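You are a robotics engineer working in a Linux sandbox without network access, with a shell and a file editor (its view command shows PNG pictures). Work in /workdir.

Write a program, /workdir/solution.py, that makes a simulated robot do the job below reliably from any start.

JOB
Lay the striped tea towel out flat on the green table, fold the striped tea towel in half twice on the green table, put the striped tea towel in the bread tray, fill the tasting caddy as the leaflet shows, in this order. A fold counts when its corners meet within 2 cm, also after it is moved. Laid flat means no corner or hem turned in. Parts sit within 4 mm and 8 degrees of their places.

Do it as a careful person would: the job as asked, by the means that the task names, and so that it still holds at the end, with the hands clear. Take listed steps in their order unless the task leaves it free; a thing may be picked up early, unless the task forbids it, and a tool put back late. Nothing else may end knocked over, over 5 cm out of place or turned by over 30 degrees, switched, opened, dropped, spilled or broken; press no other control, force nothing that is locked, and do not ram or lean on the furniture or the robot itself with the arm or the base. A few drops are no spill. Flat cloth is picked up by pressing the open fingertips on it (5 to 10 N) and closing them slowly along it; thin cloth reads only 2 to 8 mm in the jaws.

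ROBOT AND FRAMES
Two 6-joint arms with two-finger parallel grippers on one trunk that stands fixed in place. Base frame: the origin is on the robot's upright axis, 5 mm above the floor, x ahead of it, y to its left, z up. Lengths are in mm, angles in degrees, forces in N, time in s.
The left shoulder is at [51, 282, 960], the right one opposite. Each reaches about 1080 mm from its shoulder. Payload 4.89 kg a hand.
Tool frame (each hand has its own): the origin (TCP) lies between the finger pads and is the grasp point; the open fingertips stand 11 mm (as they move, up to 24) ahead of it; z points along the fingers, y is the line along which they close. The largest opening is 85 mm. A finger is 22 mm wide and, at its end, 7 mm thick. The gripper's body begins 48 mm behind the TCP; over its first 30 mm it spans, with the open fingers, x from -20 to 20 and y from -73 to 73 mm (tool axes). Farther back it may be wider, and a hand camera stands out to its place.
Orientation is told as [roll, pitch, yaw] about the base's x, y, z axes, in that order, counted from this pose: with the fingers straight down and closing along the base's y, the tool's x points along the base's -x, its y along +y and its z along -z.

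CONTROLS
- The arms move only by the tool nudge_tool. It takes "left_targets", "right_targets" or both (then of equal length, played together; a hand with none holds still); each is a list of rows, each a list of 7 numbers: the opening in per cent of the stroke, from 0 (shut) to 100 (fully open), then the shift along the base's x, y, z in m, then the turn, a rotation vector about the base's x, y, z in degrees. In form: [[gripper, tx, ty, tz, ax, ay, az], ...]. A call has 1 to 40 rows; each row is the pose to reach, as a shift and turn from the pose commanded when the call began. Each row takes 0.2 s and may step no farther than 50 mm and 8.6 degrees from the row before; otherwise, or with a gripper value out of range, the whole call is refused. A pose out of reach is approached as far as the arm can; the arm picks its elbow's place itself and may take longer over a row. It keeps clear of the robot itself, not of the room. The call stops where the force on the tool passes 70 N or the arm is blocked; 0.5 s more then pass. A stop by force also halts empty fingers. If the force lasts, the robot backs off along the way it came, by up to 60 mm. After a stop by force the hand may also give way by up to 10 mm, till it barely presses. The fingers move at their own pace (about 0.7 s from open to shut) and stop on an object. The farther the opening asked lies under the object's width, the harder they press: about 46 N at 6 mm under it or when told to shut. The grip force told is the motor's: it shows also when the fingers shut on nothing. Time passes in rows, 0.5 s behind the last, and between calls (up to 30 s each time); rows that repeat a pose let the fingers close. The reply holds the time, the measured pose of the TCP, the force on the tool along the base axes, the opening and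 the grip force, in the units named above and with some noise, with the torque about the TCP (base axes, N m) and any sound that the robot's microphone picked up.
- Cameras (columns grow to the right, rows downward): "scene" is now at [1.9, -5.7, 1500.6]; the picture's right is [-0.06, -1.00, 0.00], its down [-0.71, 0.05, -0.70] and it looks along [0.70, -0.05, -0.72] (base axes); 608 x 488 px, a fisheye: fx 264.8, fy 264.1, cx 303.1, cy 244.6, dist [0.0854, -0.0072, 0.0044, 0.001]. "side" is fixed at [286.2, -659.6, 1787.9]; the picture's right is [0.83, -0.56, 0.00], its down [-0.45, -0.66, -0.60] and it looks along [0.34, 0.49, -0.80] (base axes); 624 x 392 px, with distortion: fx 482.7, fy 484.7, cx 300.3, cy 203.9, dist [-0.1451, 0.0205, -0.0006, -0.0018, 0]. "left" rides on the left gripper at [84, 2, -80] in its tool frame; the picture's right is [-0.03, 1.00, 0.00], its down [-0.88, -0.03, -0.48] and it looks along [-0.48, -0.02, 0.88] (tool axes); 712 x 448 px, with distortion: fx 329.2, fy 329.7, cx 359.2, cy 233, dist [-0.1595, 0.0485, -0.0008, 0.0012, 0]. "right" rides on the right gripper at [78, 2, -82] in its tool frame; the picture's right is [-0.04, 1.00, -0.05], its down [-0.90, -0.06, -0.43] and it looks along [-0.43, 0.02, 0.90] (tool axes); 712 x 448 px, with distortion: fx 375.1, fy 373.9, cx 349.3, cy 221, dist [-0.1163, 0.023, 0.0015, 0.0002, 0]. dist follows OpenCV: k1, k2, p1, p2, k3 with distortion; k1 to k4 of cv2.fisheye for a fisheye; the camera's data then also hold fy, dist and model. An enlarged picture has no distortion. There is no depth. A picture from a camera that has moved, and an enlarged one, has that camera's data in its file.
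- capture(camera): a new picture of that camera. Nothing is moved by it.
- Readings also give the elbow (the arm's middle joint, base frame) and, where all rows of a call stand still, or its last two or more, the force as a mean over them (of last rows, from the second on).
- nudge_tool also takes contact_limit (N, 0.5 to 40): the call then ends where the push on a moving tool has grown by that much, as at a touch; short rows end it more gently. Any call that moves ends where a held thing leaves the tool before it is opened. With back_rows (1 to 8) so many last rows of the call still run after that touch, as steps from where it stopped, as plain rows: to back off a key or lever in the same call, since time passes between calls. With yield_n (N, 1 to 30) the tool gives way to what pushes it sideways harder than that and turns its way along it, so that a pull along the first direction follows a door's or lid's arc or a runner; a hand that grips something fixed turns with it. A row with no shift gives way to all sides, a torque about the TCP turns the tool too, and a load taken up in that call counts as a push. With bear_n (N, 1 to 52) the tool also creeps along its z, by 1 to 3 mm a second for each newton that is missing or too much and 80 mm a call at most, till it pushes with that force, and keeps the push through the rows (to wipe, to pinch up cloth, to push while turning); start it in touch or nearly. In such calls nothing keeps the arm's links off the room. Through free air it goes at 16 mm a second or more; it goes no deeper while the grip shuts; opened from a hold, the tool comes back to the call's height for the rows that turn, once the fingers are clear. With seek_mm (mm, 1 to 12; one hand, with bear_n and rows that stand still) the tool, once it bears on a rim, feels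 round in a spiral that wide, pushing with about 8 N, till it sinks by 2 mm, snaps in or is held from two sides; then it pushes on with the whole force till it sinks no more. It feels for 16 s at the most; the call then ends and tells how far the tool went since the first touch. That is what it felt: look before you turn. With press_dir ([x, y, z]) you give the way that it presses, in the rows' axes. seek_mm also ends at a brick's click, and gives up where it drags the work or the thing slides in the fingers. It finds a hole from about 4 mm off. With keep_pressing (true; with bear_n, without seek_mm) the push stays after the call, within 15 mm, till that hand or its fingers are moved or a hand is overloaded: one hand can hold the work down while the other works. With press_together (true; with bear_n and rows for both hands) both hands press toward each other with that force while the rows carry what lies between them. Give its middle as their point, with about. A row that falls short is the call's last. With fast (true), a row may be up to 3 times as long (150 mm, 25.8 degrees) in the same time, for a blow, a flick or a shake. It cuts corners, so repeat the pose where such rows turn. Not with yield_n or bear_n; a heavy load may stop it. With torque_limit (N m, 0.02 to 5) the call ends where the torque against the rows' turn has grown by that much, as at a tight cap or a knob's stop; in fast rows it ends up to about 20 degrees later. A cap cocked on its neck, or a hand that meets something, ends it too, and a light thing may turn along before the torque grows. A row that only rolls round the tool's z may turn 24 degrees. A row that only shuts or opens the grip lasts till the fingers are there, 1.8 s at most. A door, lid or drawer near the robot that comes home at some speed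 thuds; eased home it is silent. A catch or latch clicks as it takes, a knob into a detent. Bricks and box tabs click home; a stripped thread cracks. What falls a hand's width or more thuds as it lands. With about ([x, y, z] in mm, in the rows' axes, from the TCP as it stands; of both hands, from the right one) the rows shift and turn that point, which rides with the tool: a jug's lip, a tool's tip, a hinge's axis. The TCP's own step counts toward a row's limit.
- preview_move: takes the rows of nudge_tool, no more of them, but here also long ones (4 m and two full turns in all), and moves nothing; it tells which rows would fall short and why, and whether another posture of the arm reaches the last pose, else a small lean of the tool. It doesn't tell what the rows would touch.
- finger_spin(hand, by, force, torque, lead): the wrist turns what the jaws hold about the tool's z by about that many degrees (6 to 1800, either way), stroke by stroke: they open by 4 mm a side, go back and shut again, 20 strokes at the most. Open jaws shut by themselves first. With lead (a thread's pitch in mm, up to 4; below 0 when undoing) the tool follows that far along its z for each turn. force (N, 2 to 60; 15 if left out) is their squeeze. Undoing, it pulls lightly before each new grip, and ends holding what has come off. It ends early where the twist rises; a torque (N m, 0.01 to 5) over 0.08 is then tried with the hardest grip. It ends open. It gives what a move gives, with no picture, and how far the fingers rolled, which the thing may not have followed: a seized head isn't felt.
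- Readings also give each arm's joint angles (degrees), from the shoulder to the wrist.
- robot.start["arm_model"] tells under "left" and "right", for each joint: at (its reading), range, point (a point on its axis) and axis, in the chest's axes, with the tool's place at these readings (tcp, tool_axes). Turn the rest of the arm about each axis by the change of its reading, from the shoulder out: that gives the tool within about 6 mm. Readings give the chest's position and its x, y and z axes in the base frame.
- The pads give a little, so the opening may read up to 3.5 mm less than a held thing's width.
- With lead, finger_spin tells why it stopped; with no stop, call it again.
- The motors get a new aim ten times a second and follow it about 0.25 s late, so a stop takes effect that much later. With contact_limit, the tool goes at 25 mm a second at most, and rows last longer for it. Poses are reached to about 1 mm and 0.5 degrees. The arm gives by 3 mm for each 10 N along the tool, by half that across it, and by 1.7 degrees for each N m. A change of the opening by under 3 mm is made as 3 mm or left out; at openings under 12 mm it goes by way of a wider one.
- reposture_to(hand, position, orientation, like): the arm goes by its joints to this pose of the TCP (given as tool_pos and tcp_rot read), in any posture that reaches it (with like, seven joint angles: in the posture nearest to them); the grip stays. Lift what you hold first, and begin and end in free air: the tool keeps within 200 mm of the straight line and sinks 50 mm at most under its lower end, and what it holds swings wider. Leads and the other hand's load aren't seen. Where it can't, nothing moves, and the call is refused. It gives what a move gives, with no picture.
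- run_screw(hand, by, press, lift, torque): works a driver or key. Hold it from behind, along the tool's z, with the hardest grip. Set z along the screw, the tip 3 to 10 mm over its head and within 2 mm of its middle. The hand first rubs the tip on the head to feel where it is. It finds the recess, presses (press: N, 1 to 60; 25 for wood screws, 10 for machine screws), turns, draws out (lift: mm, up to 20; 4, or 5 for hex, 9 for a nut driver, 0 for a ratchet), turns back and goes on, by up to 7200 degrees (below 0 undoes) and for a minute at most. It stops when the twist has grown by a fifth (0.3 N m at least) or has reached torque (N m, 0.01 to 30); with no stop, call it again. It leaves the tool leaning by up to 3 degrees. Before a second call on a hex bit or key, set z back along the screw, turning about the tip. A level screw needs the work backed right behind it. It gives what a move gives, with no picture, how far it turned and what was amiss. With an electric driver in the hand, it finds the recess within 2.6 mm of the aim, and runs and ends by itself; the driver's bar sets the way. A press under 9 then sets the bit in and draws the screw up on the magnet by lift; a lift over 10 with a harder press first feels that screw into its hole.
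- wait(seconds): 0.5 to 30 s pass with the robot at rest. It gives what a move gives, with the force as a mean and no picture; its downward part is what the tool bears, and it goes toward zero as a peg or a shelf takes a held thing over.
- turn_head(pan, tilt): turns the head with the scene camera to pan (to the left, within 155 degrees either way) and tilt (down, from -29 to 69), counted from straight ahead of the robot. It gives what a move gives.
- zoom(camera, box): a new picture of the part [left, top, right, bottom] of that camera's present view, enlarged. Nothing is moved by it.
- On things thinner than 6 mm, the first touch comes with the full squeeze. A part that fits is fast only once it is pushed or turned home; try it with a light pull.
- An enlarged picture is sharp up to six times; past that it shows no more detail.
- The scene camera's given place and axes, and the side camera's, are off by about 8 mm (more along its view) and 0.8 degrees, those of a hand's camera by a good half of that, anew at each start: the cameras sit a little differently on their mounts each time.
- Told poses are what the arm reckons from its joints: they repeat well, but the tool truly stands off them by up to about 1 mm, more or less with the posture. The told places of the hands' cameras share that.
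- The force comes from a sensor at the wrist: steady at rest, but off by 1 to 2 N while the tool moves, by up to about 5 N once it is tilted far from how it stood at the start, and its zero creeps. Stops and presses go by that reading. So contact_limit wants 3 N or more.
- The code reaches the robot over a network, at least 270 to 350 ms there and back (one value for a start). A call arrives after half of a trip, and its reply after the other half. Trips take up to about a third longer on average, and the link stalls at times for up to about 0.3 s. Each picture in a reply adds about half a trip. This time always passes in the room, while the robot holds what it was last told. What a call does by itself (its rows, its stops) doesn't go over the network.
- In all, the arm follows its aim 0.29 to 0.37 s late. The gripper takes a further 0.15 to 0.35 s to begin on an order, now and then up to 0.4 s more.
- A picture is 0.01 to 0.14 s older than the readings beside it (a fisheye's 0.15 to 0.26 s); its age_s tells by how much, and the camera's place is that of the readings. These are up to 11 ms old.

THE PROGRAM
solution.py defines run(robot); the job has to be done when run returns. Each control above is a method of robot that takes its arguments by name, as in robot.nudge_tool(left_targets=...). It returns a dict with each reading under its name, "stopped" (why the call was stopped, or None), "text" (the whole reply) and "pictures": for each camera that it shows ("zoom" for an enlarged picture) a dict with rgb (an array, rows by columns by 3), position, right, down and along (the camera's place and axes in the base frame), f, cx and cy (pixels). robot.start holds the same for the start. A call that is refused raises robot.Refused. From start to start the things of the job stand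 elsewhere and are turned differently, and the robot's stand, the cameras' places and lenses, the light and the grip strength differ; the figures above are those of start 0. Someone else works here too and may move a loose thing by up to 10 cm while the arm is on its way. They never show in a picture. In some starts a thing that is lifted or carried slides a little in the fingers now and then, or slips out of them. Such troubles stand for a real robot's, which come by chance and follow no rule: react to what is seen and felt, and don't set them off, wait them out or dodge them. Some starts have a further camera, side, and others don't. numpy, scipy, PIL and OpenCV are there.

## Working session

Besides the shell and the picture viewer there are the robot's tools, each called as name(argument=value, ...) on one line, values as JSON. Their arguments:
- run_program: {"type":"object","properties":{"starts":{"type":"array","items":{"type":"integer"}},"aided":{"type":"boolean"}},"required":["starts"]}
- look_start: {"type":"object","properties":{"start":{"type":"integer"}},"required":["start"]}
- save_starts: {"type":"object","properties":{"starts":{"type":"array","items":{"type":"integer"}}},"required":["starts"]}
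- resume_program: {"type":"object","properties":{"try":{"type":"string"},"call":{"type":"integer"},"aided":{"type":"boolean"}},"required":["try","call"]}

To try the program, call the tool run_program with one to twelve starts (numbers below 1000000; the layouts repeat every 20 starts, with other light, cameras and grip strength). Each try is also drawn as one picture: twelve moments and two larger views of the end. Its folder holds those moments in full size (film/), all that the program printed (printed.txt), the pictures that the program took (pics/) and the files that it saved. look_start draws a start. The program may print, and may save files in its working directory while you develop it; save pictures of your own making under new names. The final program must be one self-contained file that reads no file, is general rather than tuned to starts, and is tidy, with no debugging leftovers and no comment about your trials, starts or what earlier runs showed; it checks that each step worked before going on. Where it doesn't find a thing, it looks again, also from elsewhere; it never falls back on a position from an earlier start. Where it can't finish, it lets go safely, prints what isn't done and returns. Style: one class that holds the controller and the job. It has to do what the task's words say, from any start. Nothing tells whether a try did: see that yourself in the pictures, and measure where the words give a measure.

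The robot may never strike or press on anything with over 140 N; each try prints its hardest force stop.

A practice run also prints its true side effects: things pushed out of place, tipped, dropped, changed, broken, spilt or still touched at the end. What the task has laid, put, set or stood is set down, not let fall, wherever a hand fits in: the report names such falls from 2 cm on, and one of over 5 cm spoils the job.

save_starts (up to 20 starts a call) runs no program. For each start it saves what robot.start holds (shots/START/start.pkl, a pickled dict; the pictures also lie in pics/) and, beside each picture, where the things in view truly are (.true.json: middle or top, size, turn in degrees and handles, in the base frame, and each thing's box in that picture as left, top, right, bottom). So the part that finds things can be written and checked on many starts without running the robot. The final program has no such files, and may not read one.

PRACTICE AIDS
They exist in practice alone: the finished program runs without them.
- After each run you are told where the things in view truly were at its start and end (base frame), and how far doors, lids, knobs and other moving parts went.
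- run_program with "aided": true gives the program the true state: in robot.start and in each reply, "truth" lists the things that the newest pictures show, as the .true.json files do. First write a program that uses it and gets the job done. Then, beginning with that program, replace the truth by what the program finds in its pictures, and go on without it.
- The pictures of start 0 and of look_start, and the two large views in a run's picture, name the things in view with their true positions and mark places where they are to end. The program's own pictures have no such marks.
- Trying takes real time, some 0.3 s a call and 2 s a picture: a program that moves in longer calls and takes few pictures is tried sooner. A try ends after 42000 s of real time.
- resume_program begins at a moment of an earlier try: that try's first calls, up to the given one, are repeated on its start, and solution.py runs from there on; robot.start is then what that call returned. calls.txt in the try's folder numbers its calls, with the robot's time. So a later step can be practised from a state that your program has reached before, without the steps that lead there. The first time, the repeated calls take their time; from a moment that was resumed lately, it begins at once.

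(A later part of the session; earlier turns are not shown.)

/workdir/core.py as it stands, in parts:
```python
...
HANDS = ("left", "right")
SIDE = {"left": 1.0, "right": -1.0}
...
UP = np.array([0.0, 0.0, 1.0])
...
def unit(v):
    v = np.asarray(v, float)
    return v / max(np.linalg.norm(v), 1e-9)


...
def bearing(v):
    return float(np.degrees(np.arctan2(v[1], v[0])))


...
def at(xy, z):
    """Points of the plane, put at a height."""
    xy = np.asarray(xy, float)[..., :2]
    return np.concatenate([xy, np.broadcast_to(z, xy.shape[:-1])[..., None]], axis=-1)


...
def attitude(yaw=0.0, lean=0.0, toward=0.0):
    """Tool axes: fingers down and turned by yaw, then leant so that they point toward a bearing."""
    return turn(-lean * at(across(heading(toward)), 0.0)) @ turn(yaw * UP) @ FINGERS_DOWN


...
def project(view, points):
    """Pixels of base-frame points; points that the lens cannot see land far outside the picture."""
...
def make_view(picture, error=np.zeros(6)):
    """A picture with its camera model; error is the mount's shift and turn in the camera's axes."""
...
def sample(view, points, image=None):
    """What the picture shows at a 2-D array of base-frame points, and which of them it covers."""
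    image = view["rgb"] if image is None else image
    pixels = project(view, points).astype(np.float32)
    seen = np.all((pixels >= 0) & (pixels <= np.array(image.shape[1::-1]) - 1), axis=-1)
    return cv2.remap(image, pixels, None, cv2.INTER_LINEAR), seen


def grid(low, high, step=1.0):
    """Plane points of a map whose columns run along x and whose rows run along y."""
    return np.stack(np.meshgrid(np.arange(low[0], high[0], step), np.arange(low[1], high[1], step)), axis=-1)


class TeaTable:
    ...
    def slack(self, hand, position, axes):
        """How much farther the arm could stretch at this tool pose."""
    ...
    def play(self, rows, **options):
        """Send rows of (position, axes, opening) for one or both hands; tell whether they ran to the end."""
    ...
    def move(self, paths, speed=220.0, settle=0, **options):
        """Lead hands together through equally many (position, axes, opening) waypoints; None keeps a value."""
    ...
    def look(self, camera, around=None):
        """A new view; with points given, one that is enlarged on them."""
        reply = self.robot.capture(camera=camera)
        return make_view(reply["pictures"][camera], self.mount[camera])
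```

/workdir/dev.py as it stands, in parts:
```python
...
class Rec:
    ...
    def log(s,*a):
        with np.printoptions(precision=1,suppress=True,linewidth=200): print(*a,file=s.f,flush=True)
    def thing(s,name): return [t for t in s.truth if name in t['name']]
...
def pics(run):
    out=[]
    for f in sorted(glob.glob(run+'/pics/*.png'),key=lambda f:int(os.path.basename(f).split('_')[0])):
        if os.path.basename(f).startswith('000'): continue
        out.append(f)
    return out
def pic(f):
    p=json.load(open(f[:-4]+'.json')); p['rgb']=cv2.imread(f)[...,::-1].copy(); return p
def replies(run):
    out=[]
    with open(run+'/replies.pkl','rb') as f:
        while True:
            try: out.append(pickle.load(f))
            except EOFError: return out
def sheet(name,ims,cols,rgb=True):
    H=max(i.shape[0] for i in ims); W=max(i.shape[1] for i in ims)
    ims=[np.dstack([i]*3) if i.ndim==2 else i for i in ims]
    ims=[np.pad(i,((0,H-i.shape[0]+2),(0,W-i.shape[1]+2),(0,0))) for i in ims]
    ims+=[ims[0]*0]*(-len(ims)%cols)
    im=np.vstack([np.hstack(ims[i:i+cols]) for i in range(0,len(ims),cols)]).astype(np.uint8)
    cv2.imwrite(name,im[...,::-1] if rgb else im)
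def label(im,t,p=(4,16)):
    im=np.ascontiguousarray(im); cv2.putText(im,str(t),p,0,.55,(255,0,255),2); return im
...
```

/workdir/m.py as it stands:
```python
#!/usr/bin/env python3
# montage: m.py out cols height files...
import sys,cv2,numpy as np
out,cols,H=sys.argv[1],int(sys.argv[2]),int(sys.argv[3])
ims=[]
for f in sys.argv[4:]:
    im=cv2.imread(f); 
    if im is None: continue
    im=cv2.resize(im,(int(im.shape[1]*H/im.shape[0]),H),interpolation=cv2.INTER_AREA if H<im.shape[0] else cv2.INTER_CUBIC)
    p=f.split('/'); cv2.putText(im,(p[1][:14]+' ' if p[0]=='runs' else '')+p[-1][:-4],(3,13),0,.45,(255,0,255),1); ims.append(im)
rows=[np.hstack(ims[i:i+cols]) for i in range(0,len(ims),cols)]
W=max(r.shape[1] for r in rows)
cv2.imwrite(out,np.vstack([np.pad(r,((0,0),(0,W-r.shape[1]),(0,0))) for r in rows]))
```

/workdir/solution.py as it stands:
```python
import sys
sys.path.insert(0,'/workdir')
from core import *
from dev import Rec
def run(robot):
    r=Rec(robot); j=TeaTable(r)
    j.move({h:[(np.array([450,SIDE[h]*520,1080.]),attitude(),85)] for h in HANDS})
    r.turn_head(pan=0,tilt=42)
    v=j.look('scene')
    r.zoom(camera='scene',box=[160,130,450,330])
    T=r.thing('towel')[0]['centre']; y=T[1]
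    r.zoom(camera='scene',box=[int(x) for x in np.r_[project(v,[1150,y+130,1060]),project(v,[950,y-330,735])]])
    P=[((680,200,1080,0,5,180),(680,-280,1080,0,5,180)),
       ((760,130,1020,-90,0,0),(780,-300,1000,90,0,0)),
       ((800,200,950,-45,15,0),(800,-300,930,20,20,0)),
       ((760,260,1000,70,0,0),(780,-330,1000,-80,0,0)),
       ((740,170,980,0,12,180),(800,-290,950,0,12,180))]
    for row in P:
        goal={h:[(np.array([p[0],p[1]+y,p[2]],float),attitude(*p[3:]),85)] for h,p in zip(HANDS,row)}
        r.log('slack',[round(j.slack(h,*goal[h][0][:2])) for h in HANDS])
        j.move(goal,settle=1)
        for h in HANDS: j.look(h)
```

run_program(starts=[21,24,25,26,27,28,29,34,35,37,38,31], aided=true)

```text
start 21: the program ran to its end; ended at 28 s after 20 calls; force stops 0; side effects: none; picture: runs/005_start21/film.png
truly, at the start (base frame, mm): striped tea towel middle [795.0, 90.0, 754.0], its own corners [[873.0, 68.0, 739.0], [786.0, 148.0, 736.0], [741.0, 138.0, 740.0], [785.0, 108.0, 785.0]], 18% lying open; green table top [870.0, 93.0, 735.0], turned -88.0 degrees; bread tray top [904.0, 387.0, 740.0], turned -111.0 degrees; strawberry jam jar middle [646.0, -92.0, 755.0], turned -153.0 degrees; spoon pot middle [935.0, -60.0, 758.0], turned 148.0 degrees; marmalade jar middle [681.0, -211.0, 755.0], turned 159.0 degrees; spoon pot middle [939.0, -231.0, 758.0], turned 178.0 degrees; blueberry jam jar middle [683.0, -288.0, 755.0], turned -174.0 degrees; spoon pot middle [994.0, -288.0, 758.0], turned 165.0 degrees; plain mini bagel middle [660.0, -405.0, 747.0], turned -115.0 degrees; tasting caddy middle [818.0, -245.0, 745.0], turned -103.0 degrees; cocoa mini bagel middle [780.0, -438.0, 747.0], turned -95.0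 degrees; green tea mini bagel middle [657.0, -533.0, 747.0], turned 46.0 degrees; dowel middle [911.0, -429.0, 810.0], turned 169.0 degrees; dowel middle [896.0, -479.0, 810.0], turned 169.0 degrees; collar middle [709.0, -609.0, 743.0], turned -170.0 degrees
truly, at the end (base frame, mm): striped tea towel middle [795.0, 90.0, 754.0], its own corners [[873.0, 68.0, 739.0], [786.0, 148.0, 736.0], [741.0, 138.0, 740.0], [785.0, 108.0, 785.0]], 18% lying open; green table top [870.0, 93.0, 735.0], turned -88.0 degrees; bread tray top [904.0, 387.0, 740.0], turned -111.0 degrees; strawberry jam jar middle [646.0, -92.0, 755.0], turned -153.0 degrees; spoon pot middle [935.0, -60.0, 758.0], turned 148.0 degrees; marmalade jar middle [681.0, -211.0, 755.0], turned 159.0 degrees; spoon pot middle [939.0, -231.0, 758.0], turned 178.0 degrees; blueberry jam jar middle [683.0, -288.0, 755.0], turned -174.0 degrees; spoon pot middle [994.0, -288.0, 758.0], turned 165.0 degrees; tasting caddy middle [818.0, -245.0, 745.0], turned -103.0 degrees; dowel middle [911.0, -429.0, 810.0], turned 169.0 degrees; cocoa mini bagel middle [780.0, -438.0, 747.0], turned -95.0 degrees; bread tray middle [904.0, 387.0, 751.0], turned -111.0 degrees; plain mini bagel middle [660.0, -405.0, 747.0], turned -115.0 degrees; dowel middle [896.0, -479.0, 810.0], turned 169.0 degrees; dowel middle [889.0, -519.0, 810.0], turned 170.0 degrees

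start 24: the program ran to its end; ended at 28 s after 20 calls; force stops 0; side effects: none; picture: runs/005_start24/film.png
truly, at the start (base frame, mm): striped tea towel middle [722.0, -36.0, 762.0], its own corners [[790.0, -41.0, 754.0], [773.0, 28.0, 741.0], [632.0, -66.0, 741.0], [697.0, -7.0, 751.0]], 16% lying open; green table top [874.0, -18.0, 740.0], turned -95.0 degrees; bread tray top [799.0, 239.0, 745.0], turned -98.0 degrees; strawberry jam jar middle [664.0, -332.0, 764.0], turned 156.0 degrees; spoon pot middle [827.0, -146.0, 766.0], turned -165.0 degrees; marmalade jar middle [901.0, -408.0, 764.0], turned 133.0 degrees; spoon pot middle [664.0, -422.0, 766.0], turned -173.0 degrees; blueberry jam jar middle [925.0, -321.0, 764.0], turned 171.0 degrees; spoon pot middle [705.0, -168.0, 766.0], turned 159.0 degrees; tasting caddy middle [796.0, -338.0, 752.0], turned -96.0 degrees; dowel middle [849.0, -569.0, 814.0], turned -150.0 degrees; cocoa mini bagel middle [701.0, -536.0, 752.0], turned -83.0 degrees; plain mini bagel middle [596.0, -492.0, 752.0], turned -137.0 degrees; dowel middle [872.0, -609.0, 814.0], turned -150.0 degrees; bread tray middle [799.0, 239.0, 755.0], turned -98.0 degrees; green tea mini bagel middle [610.0, -613.0, 752.0], turned 61.0 degrees
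truly, at the end (base frame, mm): striped tea towel middle [722.0, -36.0, 762.0], its own corners [[790.0, -41.0, 754.0], [773.0, 28.0, 741.0], [632.0, -66.0, 741.0], [697.0, -7.0, 751.0]], 16% lying open; green table top [874.0, -18.0, 740.0], turned -95.0 degrees; bread tray top [799.0, 239.0, 745.0], turned -98.0 degrees; strawberry jam jar middle [664.0, -332.0, 764.0], turned 156.0 degrees; spoon pot middle [827.0, -146.0, 766.0], turned -165.0 degrees; marmalade jar middle [901.0, -408.0, 764.0], turned 133.0 degrees; spoon pot middle [664.0, -422.0, 766.0], turned -173.0 degrees; blueberry jam jar middle [925.0, -321.0, 764.0], turned 171.0 degrees; spoon pot middle [705.0, -168.0, 766.0], turned 159.0 degrees; tasting caddy middle [796.0, -338.0, 752.0], turned -96.0 degrees; bread tray middle [799.0, 239.0, 755.0], turned -98.0 degrees; dowel middle [849.0, -569.0, 814.0], turned -150.0 degrees; cocoa mini bagel middle [701.0, -536.0, 752.0], turned -83.0 degrees; dowel middle [872.0, -609.0, 814.0], turned -150.0 degrees; plain mini bagel middle [596.0, -492.0, 752.0], turned -137.0 degrees; dowel rest middle [870.0, -606.0, 756.0], turned -60.0 degrees

start 25: the program ran to its end; ended at 28 s after 20 calls; force stops 0; side effects: none; picture: runs/005_start25/film.png
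truly, at the start (base frame, mm): striped tea towel middle [730.0, -36.0, 765.0], its own corners [[772.0, -72.0, 808.0], [836.0, -70.0, 744.0], [629.0, -57.0, 744.0], [678.0, -13.0, 765.0]], 19% lying open; green table top [875.0, -6.0, 743.0], turned -94.0 degrees; bread tray top [828.0, 199.0, 748.0], turned -120.0 degrees; strawberry jam jar middle [933.0, -146.0, 763.0], turned -164.0 degrees; spoon pot middle [625.0, -157.0, 765.0], turned 139.0 degrees; marmalade jar middle [657.0, -365.0, 763.0], turned 164.0 degrees; spoon pot middle [907.0, -307.0, 765.0], turned 138.0 degrees; blueberry jam jar middle [680.0, -272.0, 763.0], turned -160.0 degrees; spoon pot middle [917.0, -388.0, 765.0], turned 153.0 degrees; tasting caddy middle [799.0, -334.0, 753.0], turned -77.0 degrees; plain mini bagel middle [625.0, -481.0, 755.0], turned -144.0 degrees; cocoa mini bagel middle [704.0, -509.0, 755.0], turned -69.0 degrees; dowel middle [798.0, -560.0, 818.0], turned -140.0 degrees; dowel middle [828.0, -596.0, 818.0], turned -140.0 degrees; plain mini bagel middle [698.0, -607.0, 755.0], turned 162.0 degrees; green tea mini bagel middle [616.0, -599.0, 755.0], turned 86.0 degrees
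truly, at the end (base frame, mm): striped tea towel middle [730.0, -36.0, 765.0], its own corners [[772.0, -72.0, 808.0], [836.0, -70.0, 744.0], [629.0, -57.0, 744.0], [678.0, -13.0, 765.0]], 19% lying open; green table top [875.0, -6.0, 743.0], turned -94.0 degrees; bread tray top [828.0, 199.0, 748.0], turned -120.0 degrees; strawberry jam jar middle [933.0, -146.0, 763.0], turned -164.0 degrees; spoon pot middle [625.0, -157.0, 765.0], turned 139.0 degrees; marmalade jar middle [657.0, -365.0, 763.0], turned 164.0 degrees; spoon pot middle [907.0, -307.0, 765.0], turned 138.0 degrees; blueberry jam jar middle [680.0, -272.0, 763.0], turned -160.0 degrees; spoon pot middle [917.0, -388.0, 765.0], turned 153.0 degrees; tasting caddy middle [799.0, -334.0, 753.0], turned -77.0 degrees; bread tray middle [828.0, 199.0, 759.0], turned -120.0 degrees; dowel middle [798.0, -560.0, 818.0], turned -140.0 degrees; cocoa mini bagel middle [704.0, -509.0, 755.0], turned -69.0 degrees; dowel middle [828.0, -596.0, 818.0], turned -140.0 degrees; plain mini bagel middle [625.0, -481.0, 755.0], turned -144.0 degrees; leaflet middle [1090.0, -265.0, 884.0], turned -94.0 degrees

start 26: the program ran to its end; ended at 28 s after 20 calls; force stops 0; side effects: none; picture: runs/005_start26/film.png
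truly, at the start (base frame, mm): striped tea towel middle [750.0, 72.0, 756.0], its own corners [[868.0, 100.0, 738.0], [740.0, 210.0, 738.0], [691.0, 166.0, 738.0], [790.0, -46.0, 769.0]], 25% lying open; green table top [877.0, 37.0, 737.0], turned -91.0 degrees; bread tray top [743.0, 317.0, 742.0], turned -92.0 degrees; strawberry jam jar middle [649.0, -196.0, 757.0], turned 129.0 degrees; spoon pot middle [911.0, -146.0, 759.0], turned 160.0 degrees; marmalade jar middle [917.0, -308.0, 757.0], turned -177.0 degrees; spoon pot middle [692.0, -153.0, 759.0], turned 175.0 degrees; blueberry jam jar middle [934.0, -251.0, 757.0], turned -136.0 degrees; spoon pot middle [651.0, -343.0, 759.0], turned 157.0 degrees; plain mini bagel middle [662.0, -450.0, 749.0], turned -148.0 degrees; tasting caddy middle [814.0, -287.0, 747.0], turned -89.0 degrees; cocoa mini bagel middle [769.0, -478.0, 749.0], turned -100.0 degrees; dowel middle [906.0, -509.0, 816.0], turned 178.0 degrees; green tea mini bagel middle [639.0, -570.0, 749.0], turned 22.0 degrees; plain mini bagel middle [755.0, -560.0, 749.0], turned -163.0 degrees; bread tray middle [743.0, 317.0, 752.0], turned -92.0 degrees
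truly, at the end (base frame, mm): striped tea towel middle [750.0, 72.0, 756.0], its own corners [[868.0, 100.0, 738.0], [740.0, 210.0, 738.0], [691.0, 166.0, 738.0], [790.0, -46.0, 769.0]], 25% lying open; green table top [877.0, 37.0, 737.0], turned -91.0 degrees; bread tray top [743.0, 317.0, 742.0], turned -92.0 degrees; strawberry jam jar middle [649.0, -196.0, 757.0], turned 129.0 degrees; spoon pot middle [911.0, -146.0, 759.0], turned 160.0 degrees; marmalade jar middle [917.0, -308.0, 757.0], turned -177.0 degrees; spoon pot middle [692.0, -153.0, 759.0], turned 175.0 degrees; blueberry jam jar middle [934.0, -251.0, 757.0], turned -136.0 degrees; spoon pot middle [651.0, -343.0, 759.0], turned 157.0 degrees; tasting caddy middle [814.0, -287.0, 747.0], turned -89.0 degrees; bread tray middle [743.0, 317.0, 752.0], turned -92.0 degrees; leaflet middle [1100.0, -160.0, 868.0], turned -95.0 degrees; cocoa mini bagel middle [769.0, -478.0, 749.0], turned -100.0 degrees; dowel middle [906.0, -509.0, 816.0], turned 178.0 degrees; plain mini bagel middle [662.0, -450.0, 749.0], turned -148.0 degrees; dowel middle [904.0, -558.0, 816.0], turned 178.0 degrees

start 27: the program ran to its end; ended at 30 s after 20 calls; force stops 0; side effects: none; picture: runs/005_start27/film.png
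truly, at the start (base frame, mm): striped tea towel middle [770.0, -120.0, 747.0], its own corners [[891.0, -66.0, 741.0], [789.0, -95.0, 732.0], [660.0, -137.0, 732.0], [789.0, -89.0, 774.0]], 19% lying open; green table top [901.0, -70.0, 731.0], turned -95.0 degrees; bread tray top [857.0, 142.0, 736.0], turned -86.0 degrees; strawberry jam jar middle [618.0, -327.0, 751.0], turned 173.0 degrees; spoon pot middle [921.0, -249.0, 754.0], turned 158.0 degrees; marmalade jar middle [986.0, -453.0, 751.0], turned 148.0 degrees; spoon pot middle [923.0, -354.0, 754.0], turned 163.0 degrees; blueberry jam jar middle [668.0, -420.0, 751.0], turned 176.0 degrees; spoon pot middle [690.0, -204.0, 754.0], turned 173.0 degrees; plain mini bagel middle [621.0, -528.0, 742.0], turned -133.0 degrees; green tea mini bagel middle [628.0, -678.0, 742.0], turned 71.0 degrees; bread tray middle [857.0, 142.0, 747.0], turned -86.0 degrees; cocoa mini bagel middle [758.0, -581.0, 742.0], turned -60.0 degrees; tasting caddy middle [821.0, -390.0, 741.0], turned -66.0 degrees; plain mini bagel middle [744.0, -670.0, 742.0], turned -173.0 degrees
truly, at the end (base frame, mm): striped tea towel middle [770.0, -120.0, 747.0], its own corners [[891.0, -66.0, 741.0], [789.0, -95.0, 732.0], [660.0, -137.0, 732.0], [789.0, -89.0, 774.0]], 19% lying open; green table top [901.0, -70.0, 731.0], turned -95.0 degrees; bread tray top [857.0, 142.0, 736.0], turned -86.0 degrees; strawberry jam jar middle [618.0, -327.0, 751.0], turned 173.0 degrees; spoon pot middle [921.0, -249.0, 754.0], turned 158.0 degrees; marmalade jar middle [986.0, -453.0, 751.0], turned 148.0 degrees; spoon pot middle [923.0, -354.0, 754.0], turned 163.0 degrees; blueberry jam jar middle [668.0, -420.0, 751.0], turned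 176.0 degrees; spoon pot middle [690.0, -204.0, 754.0], turned 173.0 degrees; tasting caddy middle [821.0, -390.0, 741.0], turned -66.0 degrees; dowel middle [889.0, -599.0, 808.0], turned -172.0 degrees; cocoa mini bagel middle [758.0, -581.0, 742.0], turned -60.0 degrees; bread tray middle [857.0, 142.0, 747.0], turned -86.0 degrees; dowel middle [898.0, -643.0, 808.0], turned -172.0 degrees; plain mini bagel middle [621.0, -528.0, 742.0], turned -133.0 degrees; dowel middle [905.0, -691.0, 808.0], turned -172.0 degrees

start 28: the program ran to its end; ended at 28 s after 20 calls; force stops 0; side effects: none; picture: runs/005_start28/film.png
truly, at the start (base frame, mm): striped tea towel middle [746.0, 143.0, 756.0], its own corners [[779.0, 180.0, 735.0], [713.0, 240.0, 735.0], [708.0, 189.0, 735.0], [730.0, 151.0, 801.0]], 19% lying open; green table top [865.0, 149.0, 734.0], turned -84.0 degrees; bread tray top [839.0, 434.0, 739.0], turned -80.0 degrees; strawberry jam jar middle [763.0, -53.0, 757.0], turned -166.0 degrees; spoon pot middle [836.0, -3.0, 760.0], turned 158.0 degrees; marmalade jar middle [692.0, -131.0, 757.0], turned -141.0 degrees; spoon pot middle [991.0, -39.0, 760.0], turned -170.0 degrees; blueberry jam jar middle [670.0, -247.0, 757.0], turned -155.0 degrees; spoon pot middle [977.0, -155.0, 760.0], turned -150.0 degrees; plain mini bagel middle [710.0, -378.0, 746.0], turned -93.0 degrees; bread tray middle [839.0, 434.0, 748.0], turned -80.0 degrees; cocoa mini bagel middle [799.0, -381.0, 746.0], turned -64.0 degrees; tasting caddy middle [843.0, -178.0, 746.0], turned -72.0 degrees; green tea mini bagel middle [701.0, -490.0, 746.0], turned 94.0 degrees; plain mini bagel middle [851.0, -450.0, 746.0], turned -169.0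 degrees; dowel middle [968.0, -404.0, 808.0], turned -150.0 degrees
truly, at the end (base frame, mm): striped tea towel middle [746.0, 143.0, 756.0], its own corners [[779.0, 180.0, 735.0], [713.0, 240.0, 735.0], [708.0, 189.0, 735.0], [730.0, 151.0, 801.0]], 19% lying open; green table top [865.0, 149.0, 734.0], turned -84.0 degrees; bread tray top [839.0, 434.0, 739.0], turned -80.0 degrees; strawberry jam jar middle [763.0, -53.0, 757.0], turned -166.0 degrees; spoon pot middle [836.0, -3.0, 760.0], turned 158.0 degrees; marmalade jar middle [692.0, -131.0, 757.0], turned -141.0 degrees; spoon pot middle [991.0, -39.0, 760.0], turned -170.0 degrees; blueberry jam jar middle [670.0, -247.0, 757.0], turned -155.0 degrees; spoon pot middle [977.0, -155.0, 760.0], turned -150.0 degrees; tasting caddy middle [843.0, -178.0, 746.0], turned -72.0 degrees; bread tray middle [839.0, 434.0, 748.0], turned -80.0 degrees; cocoa mini bagel middle [799.0, -381.0, 746.0], turned -64.0 degrees; plain mini bagel middle [710.0, -378.0, 746.0], turned -93.0 degrees; dowel middle [968.0, -404.0, 808.0], turned -150.0 degrees; plain mini bagel middle [851.0, -450.0, 746.0], turned -169.0 degrees; dowel middle [991.0, -444.0, 808.0], turned -150.0 degrees

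start 29: the program ran to its end; ended at 29 s after 20 calls; force stops 0; side effects: none; picture: runs/005_start29/film.png
truly, at the start (base frame, mm): striped tea towel middle [781.0, -25.0, 768.0], its own corners [[867.0, -9.0, 746.0], [777.0, 74.0, 745.0], [735.0, -33.0, 745.0], [807.0, -13.0, 806.0]], 19% lying open; green table top [876.0, 36.0, 744.0], turned -90.0 degrees; bread tray top [833.0, 290.0, 749.0], turned -103.0 degrees; strawberry jam jar middle [658.0, -263.0, 766.0], turned -161.0 degrees; spoon pot middle [978.0, -167.0, 769.0], turned -168.0 degrees; marmalade jar middle [693.0, -345.0, 766.0], turned 147.0 degrees; spoon pot middle [980.0, -223.0, 769.0], turned -173.0 degrees; blueberry jam jar middle [749.0, -153.0, 766.0], turned 174.0 degrees; spoon pot middle [926.0, -363.0, 769.0], turned 169.0 degrees; plain mini bagel middle [651.0, -436.0, 756.0], turned -110.0 degrees; tasting caddy middle [832.0, -286.0, 756.0], turned -141.0 degrees; bread tray middle [833.0, 290.0, 758.0], turned -103.0 degrees; cocoa mini bagel middle [767.0, -474.0, 756.0], turned -51.0 degrees
truly, at the end (base frame, mm): striped tea towel middle [781.0, -25.0, 768.0], its own corners [[867.0, -9.0, 746.0], [777.0, 74.0, 745.0], [735.0, -33.0, 745.0], [807.0, -13.0, 806.0]], 19% lying open; green table top [876.0, 36.0, 744.0], turned -90.0 degrees; bread tray top [833.0, 290.0, 749.0], turned -103.0 degrees; strawberry jam jar middle [658.0, -263.0, 766.0], turned -161.0 degrees; spoon pot middle [978.0, -167.0, 769.0], turned -168.0 degrees; marmalade jar middle [693.0, -345.0, 766.0], turned 147.0 degrees; spoon pot middle [980.0, -223.0, 769.0], turned -173.0 degrees; blueberry jam jar middle [749.0, -153.0, 766.0], turned 174.0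 degrees; spoon pot middle [926.0, -363.0, 769.0], turned 169.0 degrees; tasting caddy middle [832.0, -286.0, 756.0], turned -141.0 degrees; dowel middle [904.0, -490.0, 822.0], turned -167.0 degrees; cocoa mini bagel middle [767.0, -474.0, 756.0], turned -51.0 degrees; plain mini bagel middle [651.0, -436.0, 756.0], turned -110.0 degrees; dowel middle [910.0, -544.0, 822.0], turned -167.0 degrees; bread tray middle [833.0, 290.0, 758.0], turned -103.0 degrees; plain mini bagel middle [790.0, -558.0, 756.0], turned -140.0 degrees

start 34: the program ran to its end; ended at 29 s after 20 calls; force stops 0; side effects: none; picture: runs/005_start34/film.png
truly, at the start (base frame, mm): striped tea towel middle [766.0, 110.0, 756.0], its own corners [[878.0, 96.0, 737.0], [835.0, 136.0, 737.0], [641.0, 77.0, 737.0], [768.0, 145.0, 756.0]], 19% lying open; green table top [855.0, 155.0, 736.0], turned -83.0 degrees; bread tray top [812.0, 384.0, 741.0], turned -127.0 degrees; strawberry jam jar middle [954.0, -149.0, 757.0], turned -133.0 degrees; spoon pot middle [944.0, -220.0, 759.0], turned -154.0 degrees; marmalade jar middle [845.0, -36.0, 757.0], turned 179.0 degrees; spoon pot middle [649.0, -59.0, 759.0], turned -172.0 degrees; blueberry jam jar middle [682.0, -187.0, 757.0], turned -164.0 degrees; spoon pot middle [743.0, -180.0, 759.0], turned -176.0 degrees; plain mini bagel middle [673.0, -355.0, 747.0], turned -84.0 degrees; tasting caddy middle [845.0, -177.0, 747.0], turned -89.0 degrees; cocoa mini bagel middle [815.0, -379.0, 747.0], turned -8.0 degrees; bread tray middle [812.0, 384.0, 752.0], turned -127.0 degrees; green tea mini bagel middle [710.0, -495.0, 747.0], turned 22.0 degrees; plain mini bagel middle [854.0, -464.0, 747.0], turned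 -132.0 degrees; dowel middle [977.0, -439.0, 818.0], turned 138.0 degrees
truly, at the end (base frame, mm): striped tea towel middle [766.0, 110.0, 756.0], its own corners [[878.0, 96.0, 737.0], [835.0, 136.0, 737.0], [641.0, 77.0, 737.0], [768.0, 145.0, 756.0]], 19% lying open; green table top [855.0, 155.0, 736.0], turned -83.0 degrees; bread tray top [812.0, 384.0, 741.0], turned -127.0 degrees; strawberry jam jar middle [954.0, -149.0, 757.0], turned -133.0 degrees; spoon pot middle [944.0, -220.0, 759.0], turned -154.0 degrees; marmalade jar middle [845.0, -36.0, 757.0], turned 179.0 degrees; spoon pot middle [649.0, -59.0, 759.0], turned -172.0 degrees; blueberry jam jar middle [682.0, -187.0, 757.0], turned -164.0 degrees; spoon pot middle [743.0, -180.0, 759.0], turned -176.0 degrees; tasting caddy middle [845.0, -177.0, 747.0], turned -89.0 degrees; bread tray middle [812.0, 384.0, 752.0], turned -127.0 degrees; cocoa mini bagel middle [815.0, -379.0, 747.0], turned -8.0 degrees; plain mini bagel middle [673.0, -355.0, 747.0], turned -84.0 degrees; dowel middle [1012.0, -400.0, 818.0], turned 138.0 degrees; dowel middle [1046.0, -362.0, 818.0], turned 138.0 degrees; dowel middle [977.0, -439.0, 818.0], turned 138.0 degrees

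start 35: the program ran to its end; ended at 29 s after 20 calls; force stops 0; side effects: none; picture: runs/005_start35/film.png
truly, at the start (base frame, mm): striped tea towel middle [772.0, -8.0, 764.0], its own corners [[893.0, -10.0, 746.0], [808.0, 34.0, 746.0], [624.0, -47.0, 746.0], [756.0, 28.0, 794.0]], 20% lying open; green table top [872.0, -2.0, 745.0], turned -95.0 degrees; bread tray top [780.0, 225.0, 750.0], turned -98.0 degrees; strawberry jam jar middle [909.0, -390.0, 765.0], turned 171.0 degrees; spoon pot middle [613.0, -152.0, 767.0], turned 173.0 degrees; marmalade jar middle [774.0, -130.0, 765.0], turned -171.0 degrees; spoon pot middle [914.0, -280.0, 767.0], turned 154.0 degrees; blueberry jam jar middle [597.0, -292.0, 765.0], turned 172.0 degrees; spoon pot middle [682.0, -280.0, 767.0], turned 176.0 degrees; bread tray middle [780.0, 225.0, 760.0], turned -98.0 degrees; tasting caddy middle [787.0, -327.0, 755.0], turned -108.0 degrees; cocoa mini bagel middle [689.0, -495.0, 755.0], turned -101.0 degrees; plain mini bagel middle [588.0, -494.0, 755.0], turned -148.0 degrees; plain mini bagel middle [727.0, -571.0, 755.0], turned -137.0 degrees; dowel middle [892.0, -556.0, 824.0], turned 148.0 degrees; dowel middle [867.0, -602.0, 824.0], turned 148.0 degrees
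truly, at the end (base frame, mm): striped tea towel middle [772.0, -8.0, 764.0], its own corners [[893.0, -10.0, 746.0], [808.0, 34.0, 746.0], [624.0, -47.0, 746.0], [756.0, 28.0, 794.0]], 20% lying open; green table top [872.0, -2.0, 745.0], turned -95.0 degrees; bread tray top [780.0, 225.0, 750.0], turned -98.0 degrees; strawberry jam jar middle [909.0, -390.0, 765.0], turned 171.0 degrees; spoon pot middle [613.0, -152.0, 767.0], turned 173.0 degrees; marmalade jar middle [774.0, -130.0, 765.0], turned -171.0 degrees; spoon pot middle [914.0, -280.0, 767.0], turned 154.0 degrees; blueberry jam jar middle [597.0, -292.0, 765.0], turned 172.0 degrees; spoon pot middle [682.0, -280.0, 767.0], turned 176.0 degrees; tasting caddy middle [787.0, -327.0, 755.0], turned -108.0 degrees; bread tray middle [780.0, 225.0, 760.0], turned -98.0 degrees; cocoa mini bagel middle [689.0, -495.0, 755.0], turned -101.0 degrees; dowel middle [892.0, -556.0, 824.0], turned 148.0 degrees; dowel middle [867.0, -602.0, 824.0], turned 148.0 degrees; plain mini bagel middle [727.0, -571.0, 755.0], turned -137.0 degrees; leaflet middle [1122.0, -221.0, 877.0], turned -102.0 degrees

start 37: the program ran to its end; ended at 28 s after 20 calls; force stops 0; side effects: none; picture: runs/005_start37/film.png
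truly, at the start (base frame, mm): striped tea towel middle [819.0, -79.0, 761.0], its own corners [[928.0, -133.0, 742.0], [878.0, -109.0, 742.0], [660.0, -79.0, 742.0], [805.0, -26.0, 756.0]], 22% lying open; green table top [882.0, -52.0, 741.0], turned -96.0 degrees; bread tray top [832.0, 249.0, 746.0], turned -67.0 degrees; strawberry jam jar middle [900.0, -428.0, 764.0], turned 166.0 degrees; spoon pot middle [626.0, -406.0, 767.0], turned -170.0 degrees; marmalade jar middle [653.0, -235.0, 764.0], turned 158.0 degrees; spoon pot middle [910.0, -354.0, 767.0], turned -163.0 degrees; blueberry jam jar middle [631.0, -322.0, 764.0], turned 178.0 degrees; spoon pot middle [888.0, -222.0, 767.0], turned -178.0 degrees; plain mini bagel middle [615.0, -516.0, 753.0], turned -126.0 degrees; bread tray middle [832.0, 249.0, 756.0], turned -67.0 degrees; green tea mini bagel middle [587.0, -643.0, 753.0], turned 8.0 degrees; cocoa mini bagel middle [722.0, -559.0, 753.0], turned -83.0 degrees; tasting caddy middle [793.0, -367.0, 753.0], turned -94.0 degrees; plain mini bagel middle [685.0, -642.0, 753.0], turned 152.0 degrees; dowel middle [788.0, -630.0, 821.0], turned 126.0 degrees
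truly, at the end (base frame, mm): striped tea towel middle [819.0, -79.0, 761.0], its own corners [[928.0, -133.0, 742.0], [878.0, -109.0, 742.0], [660.0, -79.0, 742.0], [805.0, -26.0, 756.0]], 22% lying open; green table top [882.0, -52.0, 741.0], turned -96.0 degrees; bread tray top [832.0, 249.0, 746.0], turned -67.0 degrees; strawberry jam jar middle [900.0, -428.0, 764.0], turned 166.0 degrees; spoon pot middle [626.0, -406.0, 767.0], turned -170.0 degrees; marmalade jar middle [653.0, -235.0, 764.0], turned 158.0 degrees; spoon pot middle [910.0, -354.0, 767.0], turned -163.0 degrees; blueberry jam jar middle [631.0, -322.0, 764.0], turned 178.0 degrees; spoon pot middle [888.0, -222.0, 767.0], turned -178.0 degrees; tasting caddy middle [793.0, -367.0, 753.0], turned -94.0 degrees; dowel middle [868.0, -577.0, 821.0], turned 126.0 degrees; dowel middle [828.0, -605.0, 821.0], turned 126.0 degrees; cocoa mini bagel middle [722.0, -559.0, 753.0], turned -83.0 degrees; dowel middle [788.0, -630.0, 821.0], turned 126.0 degrees; bread tray middle [832.0, 249.0, 756.0], turned -67.0 degrees; plain mini bagel middle [615.0, -516.0, 753.0], turned -126.0 degrees

start 38: the program ran to its end; ended at 28 s after 20 calls; force stops 0; side effects: none; picture: runs/005_start38/film.png
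truly, at the start (base frame, mm): striped tea towel middle [777.0, 68.0, 767.0], its own corners [[897.0, 78.0, 748.0], [808.0, 113.0, 748.0], [634.0, 13.0, 748.0], [756.0, 102.0, 796.0]], 20% lying open; green table top [875.0, 84.0, 747.0], turned -89.0 degrees; bread tray top [832.0, 305.0, 752.0], turned -40.0 degrees; strawberry jam jar middle [769.0, -78.0, 770.0], turned -179.0 degrees; spoon pot middle [978.0, -132.0, 773.0], turned -140.0 degrees; marmalade jar middle [649.0, -251.0, 770.0], turned 150.0 degrees; spoon pot middle [934.0, -218.0, 773.0], turned -142.0 degrees; blueberry jam jar middle [634.0, -329.0, 770.0], turned -149.0 degrees; spoon pot middle [1053.0, -334.0, 773.0], turned -164.0 degrees; plain mini bagel middle [635.0, -407.0, 758.0], turned -106.0 degrees
truly, at the end (base frame, mm): striped tea towel middle [777.0, 68.0, 767.0], its own corners [[897.0, 78.0, 748.0], [808.0, 113.0, 748.0], [634.0, 13.0, 748.0], [756.0, 102.0, 796.0]], 20% lying open; green table top [875.0, 84.0, 747.0], turned -89.0 degrees; bread tray top [832.0, 305.0, 752.0], turned -40.0 degrees; strawberry jam jar middle [769.0, -78.0, 770.0], turned -179.0 degrees; spoon pot middle [978.0, -132.0, 773.0], turned -140.0 degrees; marmalade jar middle [649.0, -251.0, 770.0], turned 150.0 degrees; spoon pot middle [934.0, -218.0, 773.0], turned -142.0 degrees; blueberry jam jar middle [634.0, -329.0, 770.0], turned -149.0 degrees; spoon pot middle [1053.0, -334.0, 773.0], turned -164.0 degrees; tasting caddy middle [829.0, -254.0, 759.0], turned -59.0 degrees; bread tray middle [832.0, 305.0, 762.0], turned -40.0 degrees; dowel middle [923.0, -453.0, 822.0], turned 174.0 degrees; plain mini bagel middle [635.0, -407.0, 758.0], turned -106.0 degrees; cocoa mini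 bagel middle [745.0, -471.0, 758.0], turned -27.0 degrees; dowel middle [915.0, -498.0, 822.0], turned 174.0 degrees; dowel rest middle [919.0, -496.0, 763.0], turned -96.0 degrees

start 31: the program ran to its end; ended at 27 s after 20 calls; force stops 0; side effects: none; picture: runs/005_start31/film.png
truly, at the start (base frame, mm): striped tea towel middle [740.0, 143.0, 761.0], its own corners [[847.0, 173.0, 742.0], [702.0, 238.0, 740.0], [665.0, 146.0, 750.0], [774.0, 183.0, 768.0]], 18% lying open; green table top [859.0, 172.0, 739.0], turned -84.0 degrees; bread tray top [821.0, 490.0, 744.0], turned -80.0 degrees; strawberry jam jar middle [720.0, -10.0, 761.0], turned 158.0 degrees; spoon pot middle [836.0, 36.0, 763.0], turned 136.0 degrees; marmalade jar middle [730.0, -252.0, 761.0], turned 178.0 degrees; spoon pot middle [942.0, -154.0, 763.0], turned -166.0 degrees; blueberry jam jar middle [639.0, -178.0, 761.0], turned -148.0 degrees; spoon pot middle [952.0, -218.0, 763.0], turned -138.0 degrees; plain mini bagel middle [674.0, -335.0, 750.0], turned -132.0 degrees; cocoa mini bagel middle [758.0, -377.0, 750.0], turned -12.0 degrees; green tea mini bagel middle [698.0, -463.0, 750.0], turned 82.0 degrees; tasting caddy middle [840.0, -165.0, 750.0], turned -91.0 degrees; plain mini bagel middle [823.0, -454.0, 750.0], turned 171.0 degrees; dowel middle [987.0, -390.0, 813.0], turned 167.0 degrees; dowel middle [976.0, -436.0, 813.0], turned 167.0 degrees
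truly, at the end (base frame, mm): striped tea towel middle [740.0, 143.0, 761.0], its own corners [[847.0, 173.0, 742.0], [702.0, 238.0, 740.0], [665.0, 146.0, 750.0], [774.0, 183.0, 768.0]], 18% lying open; green table top [859.0, 172.0, 739.0], turned -84.0 degrees; bread tray top [821.0, 490.0, 744.0], turned -80.0 degrees; strawberry jam jar middle [720.0, -10.0, 761.0], turned 158.0 degrees; spoon pot middle [836.0, 36.0, 763.0], turned 136.0 degrees; marmalade jar middle [730.0, -252.0, 761.0], turned 178.0 degrees; spoon pot middle [942.0, -154.0, 763.0], turned -166.0 degrees; blueberry jam jar middle [639.0, -178.0, 761.0], turned -148.0 degrees; spoon pot middle [952.0, -218.0, 763.0], turned -138.0 degrees; tasting caddy middle [840.0, -165.0, 750.0], turned -91.0 degrees; plain mini bagel middle [674.0, -335.0, 750.0], turned -132.0 degrees; bread tray middle [821.0, 490.0, 754.0], turned -80.0 degrees; cocoa mini bagel middle [758.0, -377.0, 750.0], turned -12.0 degrees; dowel middle [987.0, -390.0, 813.0], turned 167.0 degrees; dowel middle [976.0, -436.0, 813.0], turned 167.0 degrees; plain mini bagel middle [823.0, -454.0, 750.0], turned 171.0 degrees
```

```bash
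cd /workdir
for d in runs/005*; do stat -c '%y' $d/log.txt | cut -c12-19; tail -1 $d/log.txt | cut -c1-30; done | paste - - | tr '\n' ';'; grep -h slack runs/005_start27/log.txt | tr '\n' ' '; cat > t1.py <<'E'
from core import *; from dev import *
ims=[];lf=[]
for run in sorted(glob.glob('runs/005*')):
    R=replies(run); T=[t for r in R for t in r[2].get('truth') or []]
    zt=[t for t in T if 'jar' in t['name']][0]['foot_top_z'][0]
    P=pics(run); v=make_view(pic(P[1]))
    im,_=sample(v,at(grid((540,-560),(1240,660),2.5),zt))
    im=np.ascontiguousarray(im.transpose(1,0,2)[::-1,::-1])
    for x in (600,800,1000): cv2.line(im,(0,int((1240-x)/2.5)),(20,int((1240-x)/2.5)),(255,0,255))
    ims.append(label(im,run[-2:])); lf.append(cv2.resize(pic(P[2])['rgb'],(244,244),interpolation=cv2.INTER_AREA))
ims+=[np.hstack(lf[i:i+2]) for i in range(0,8,2)]
sheet('v/a.png',ims,4)
E
python3 t1.py
```

```text
09:37:00	#20 capture t=None real=33 rig;09:37:49	#20 capture t=None real=30 rig;09:37:46	#20 capture t=None real=30 rig;09:37:46	#20 capture t=None real=30 rig;09:37:03	#20 capture t=None real=34 rig;09:37:02	#20 capture t=None real=33 rig;09:37:31	#20 capture t=None real=33 rig;09:36:59	#20 capture t=None real=32 rig;09:37:30	#20 capture t=None real=33 rig;09:36:39	#20 capture t=None real=33 rig;09:37:49	#20 capture t=None real=31 rig;09:37:02	#20 capture t=None real=32 rig;slack [101, 173] slack [54, 147] slack [138, 244] slack [116, 147] slack [55, 92] 
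```

View /workdir/v/a.png

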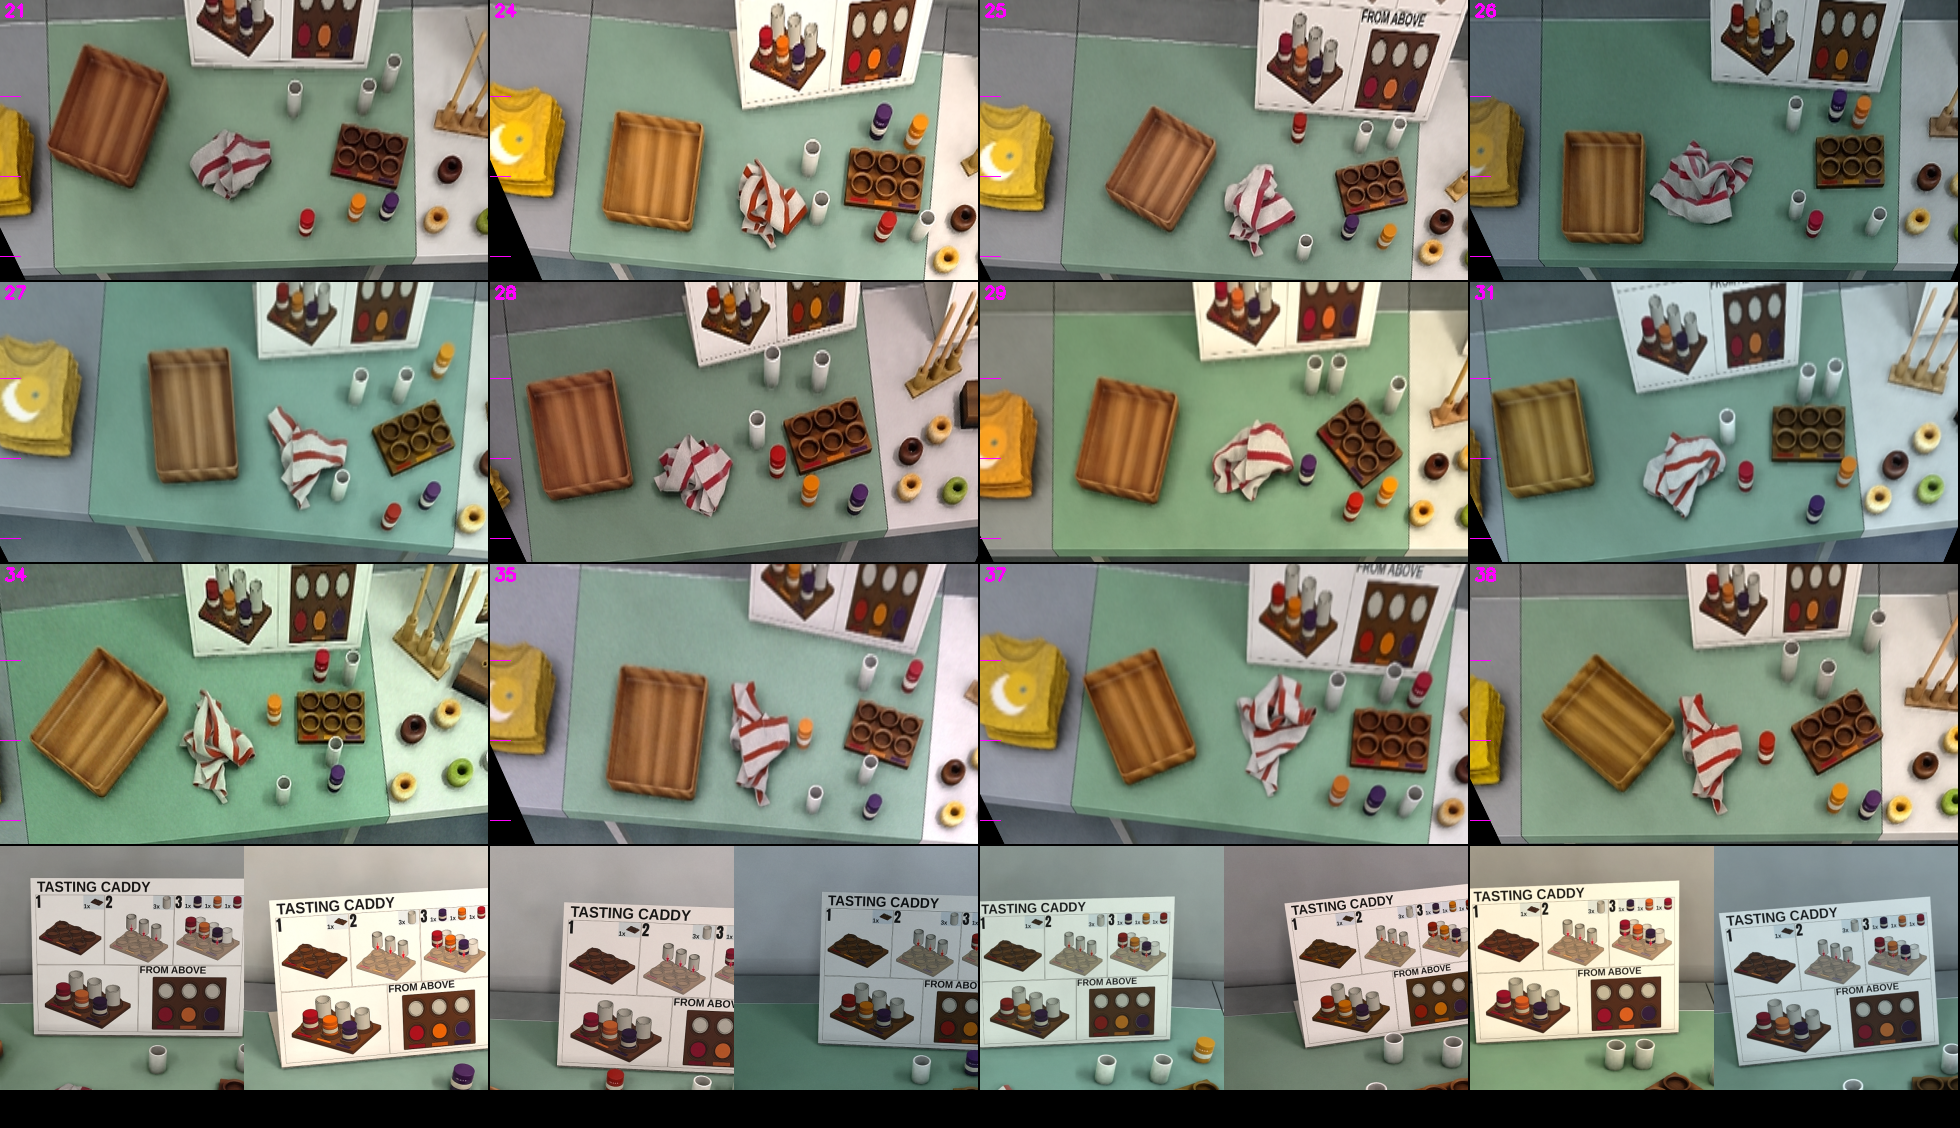

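```bash
cd /workdir && cat > exp.py <<'E'
from core import *
from dev import Rec
class X(TeaTable):
    def __init__(s,robot):
        r=Rec(robot); super().__init__(r); s.log=r.log
        s.sv=s.look('scene')
        s.zt=r.thing('jar')[0]['foot_top_z'][0]
    def C(s): return np.array(s.robot.thing('towel')[0]['own_corners'])
    def zoomat(s,P,rad):
        q=project(s.sv,np.array(P)+rad*np.r_[np.eye(3),-np.eye(3)])
        s.robot.zoom(camera='scene',box=[int(x) for x in np.r_[q.min(0),q.max(0)]])
    def tip(s,h,xy,z,yaw=0,lean=None,op=None):
        """fingertip pose, leaning about the closing line as needed"""
        for l in ([lean] if lean is not None else range(0,61,5)):
            R=attitude(yaw,l,yaw); p=at(xy,s.zt+z)-23.5*R[:,2]+UP*11*abs(np.sin(np.radians(l)))
            if s.slack(h,p,R)>15: break
        return (p,R,op)
    def pinch(s,G,op=40,n=7,rows=8):
        W={h:s.tip(h,g[0],0,*g[1:],op=op) for h,g in G.items()}
        idle={h:[(None,None,None)] for h in HANDS if h not in G}
        s.move({h:[(p+UP*90,R,op),(p+UP*12,R,op)] for h,(p,R,_) in W.items()})
        s.play({h:[(*s.aim[h],op)]*6+[(*s.aim[h],op*(1-k/rows)) for k in range(1,rows+1)]+[(*s.aim[h],0)] for h in G},bear_n=n)
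    def park(s,*hs): s.move({h:[(s.aim[h][0]+UP*80,None,None),(np.array([560,SIDE[h]*450,1050.]),attitude(),None)] for h in hs})
    def top(s,y,x=760):
        s.move({'left':[(s.aim['left'][0]+UP*60,None,None),(np.array([x,y+60,s.zt+320]),attitude(-90),85)],'right':[(s.aim['right'][0]+UP*60,None,None),(np.array([600,-450,1050.]),attitude(),85)]})
        return s.look('left')
E
cat > solution.py <<'E'
import sys
sys.path.insert(0,'/workdir')
from exp import *
def run(robot):
    j=X(robot); r=j.robot
    r.turn_head(pan=0,tilt=40); j.sv=j.look('scene')
    m=np.array(r.thing('towel')[0]['centre']); y=m[1]+20
    c=j.C()[2][:2]; d=unit(m[:2]-c)
    j.park('right')
    j.pinch({'left':(c+d*25,bearing(d))})
    j.move({'left':[j.tip('left',(740,y),250,0,30),j.tip('left',(690,y),500,-20,55)]},settle=4)
    j.move({'left':[j.tip('left',(700,y),460,-20,55),j.tip('left',(900,y+40),270,-20,55)]},speed=150)
    j.zoomat([760,y,800],200)
    c=j.C()[0][:2]
    j.pinch({'right':(c+[28,0],0)})
    j.move({'left':[j.tip('left',(800,y+190),300,-20,30)],'right':[j.tip('right',(760,y-190),300,20,30)]})
    j.move({'left':[j.tip('left',(740,y+210),280,-20,30)],'right':[j.tip('right',(740,y-210),280,20,30)]})
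    j.zoomat([760,y,900],250)
    j.move({'left':[j.tip('left',(740,y+210),220,-20,30),j.tip('left',(860,y+210),100,-20,30)],'right':[j.tip('right',(740,y-210),220,20,30),j.tip('right',(860,y-210),100,20,30)]},speed=150)
    j.zoomat([780,y,760],250)
    j.move({'left':[(None,None,40)]})
    j.park('left')
    j.zoomat([780,y,760],250)
    c=j.C()[1][:2]
    j.move({'right':[j.tip('right',(860,y-210),100,40,40)]})
    j.pinch({'left':(c+[28,0],0)})
    j.move({'left':[j.tip('left',(760,y+40),200,0,30),j.tip('left',(660,y+100),430,0,45)],'right':[j.tip('right',(800,y-150),200,0,30),j.tip('right',(660,y-100),430,0,45)]},settle=3)
    j.zoomat([660,y,950],250)
    j.move({h:[j.tip(h,(620,y+SIDE[h]*100),400,0,45),j.tip(h,(660,y+SIDE[h]*100),300,0,45),j.tip(h,(880,y+SIDE[h]*100),60,0,30),j.tip(h,(960,y+SIDE[h]*100),8,0,25)] for h in HANDS},speed=150)
    j.zoomat([780,y,760],230)
    j.move({h:[(None,None,40)] for h in HANDS})
    j.top(y)
E
```

```text
(no output)
```

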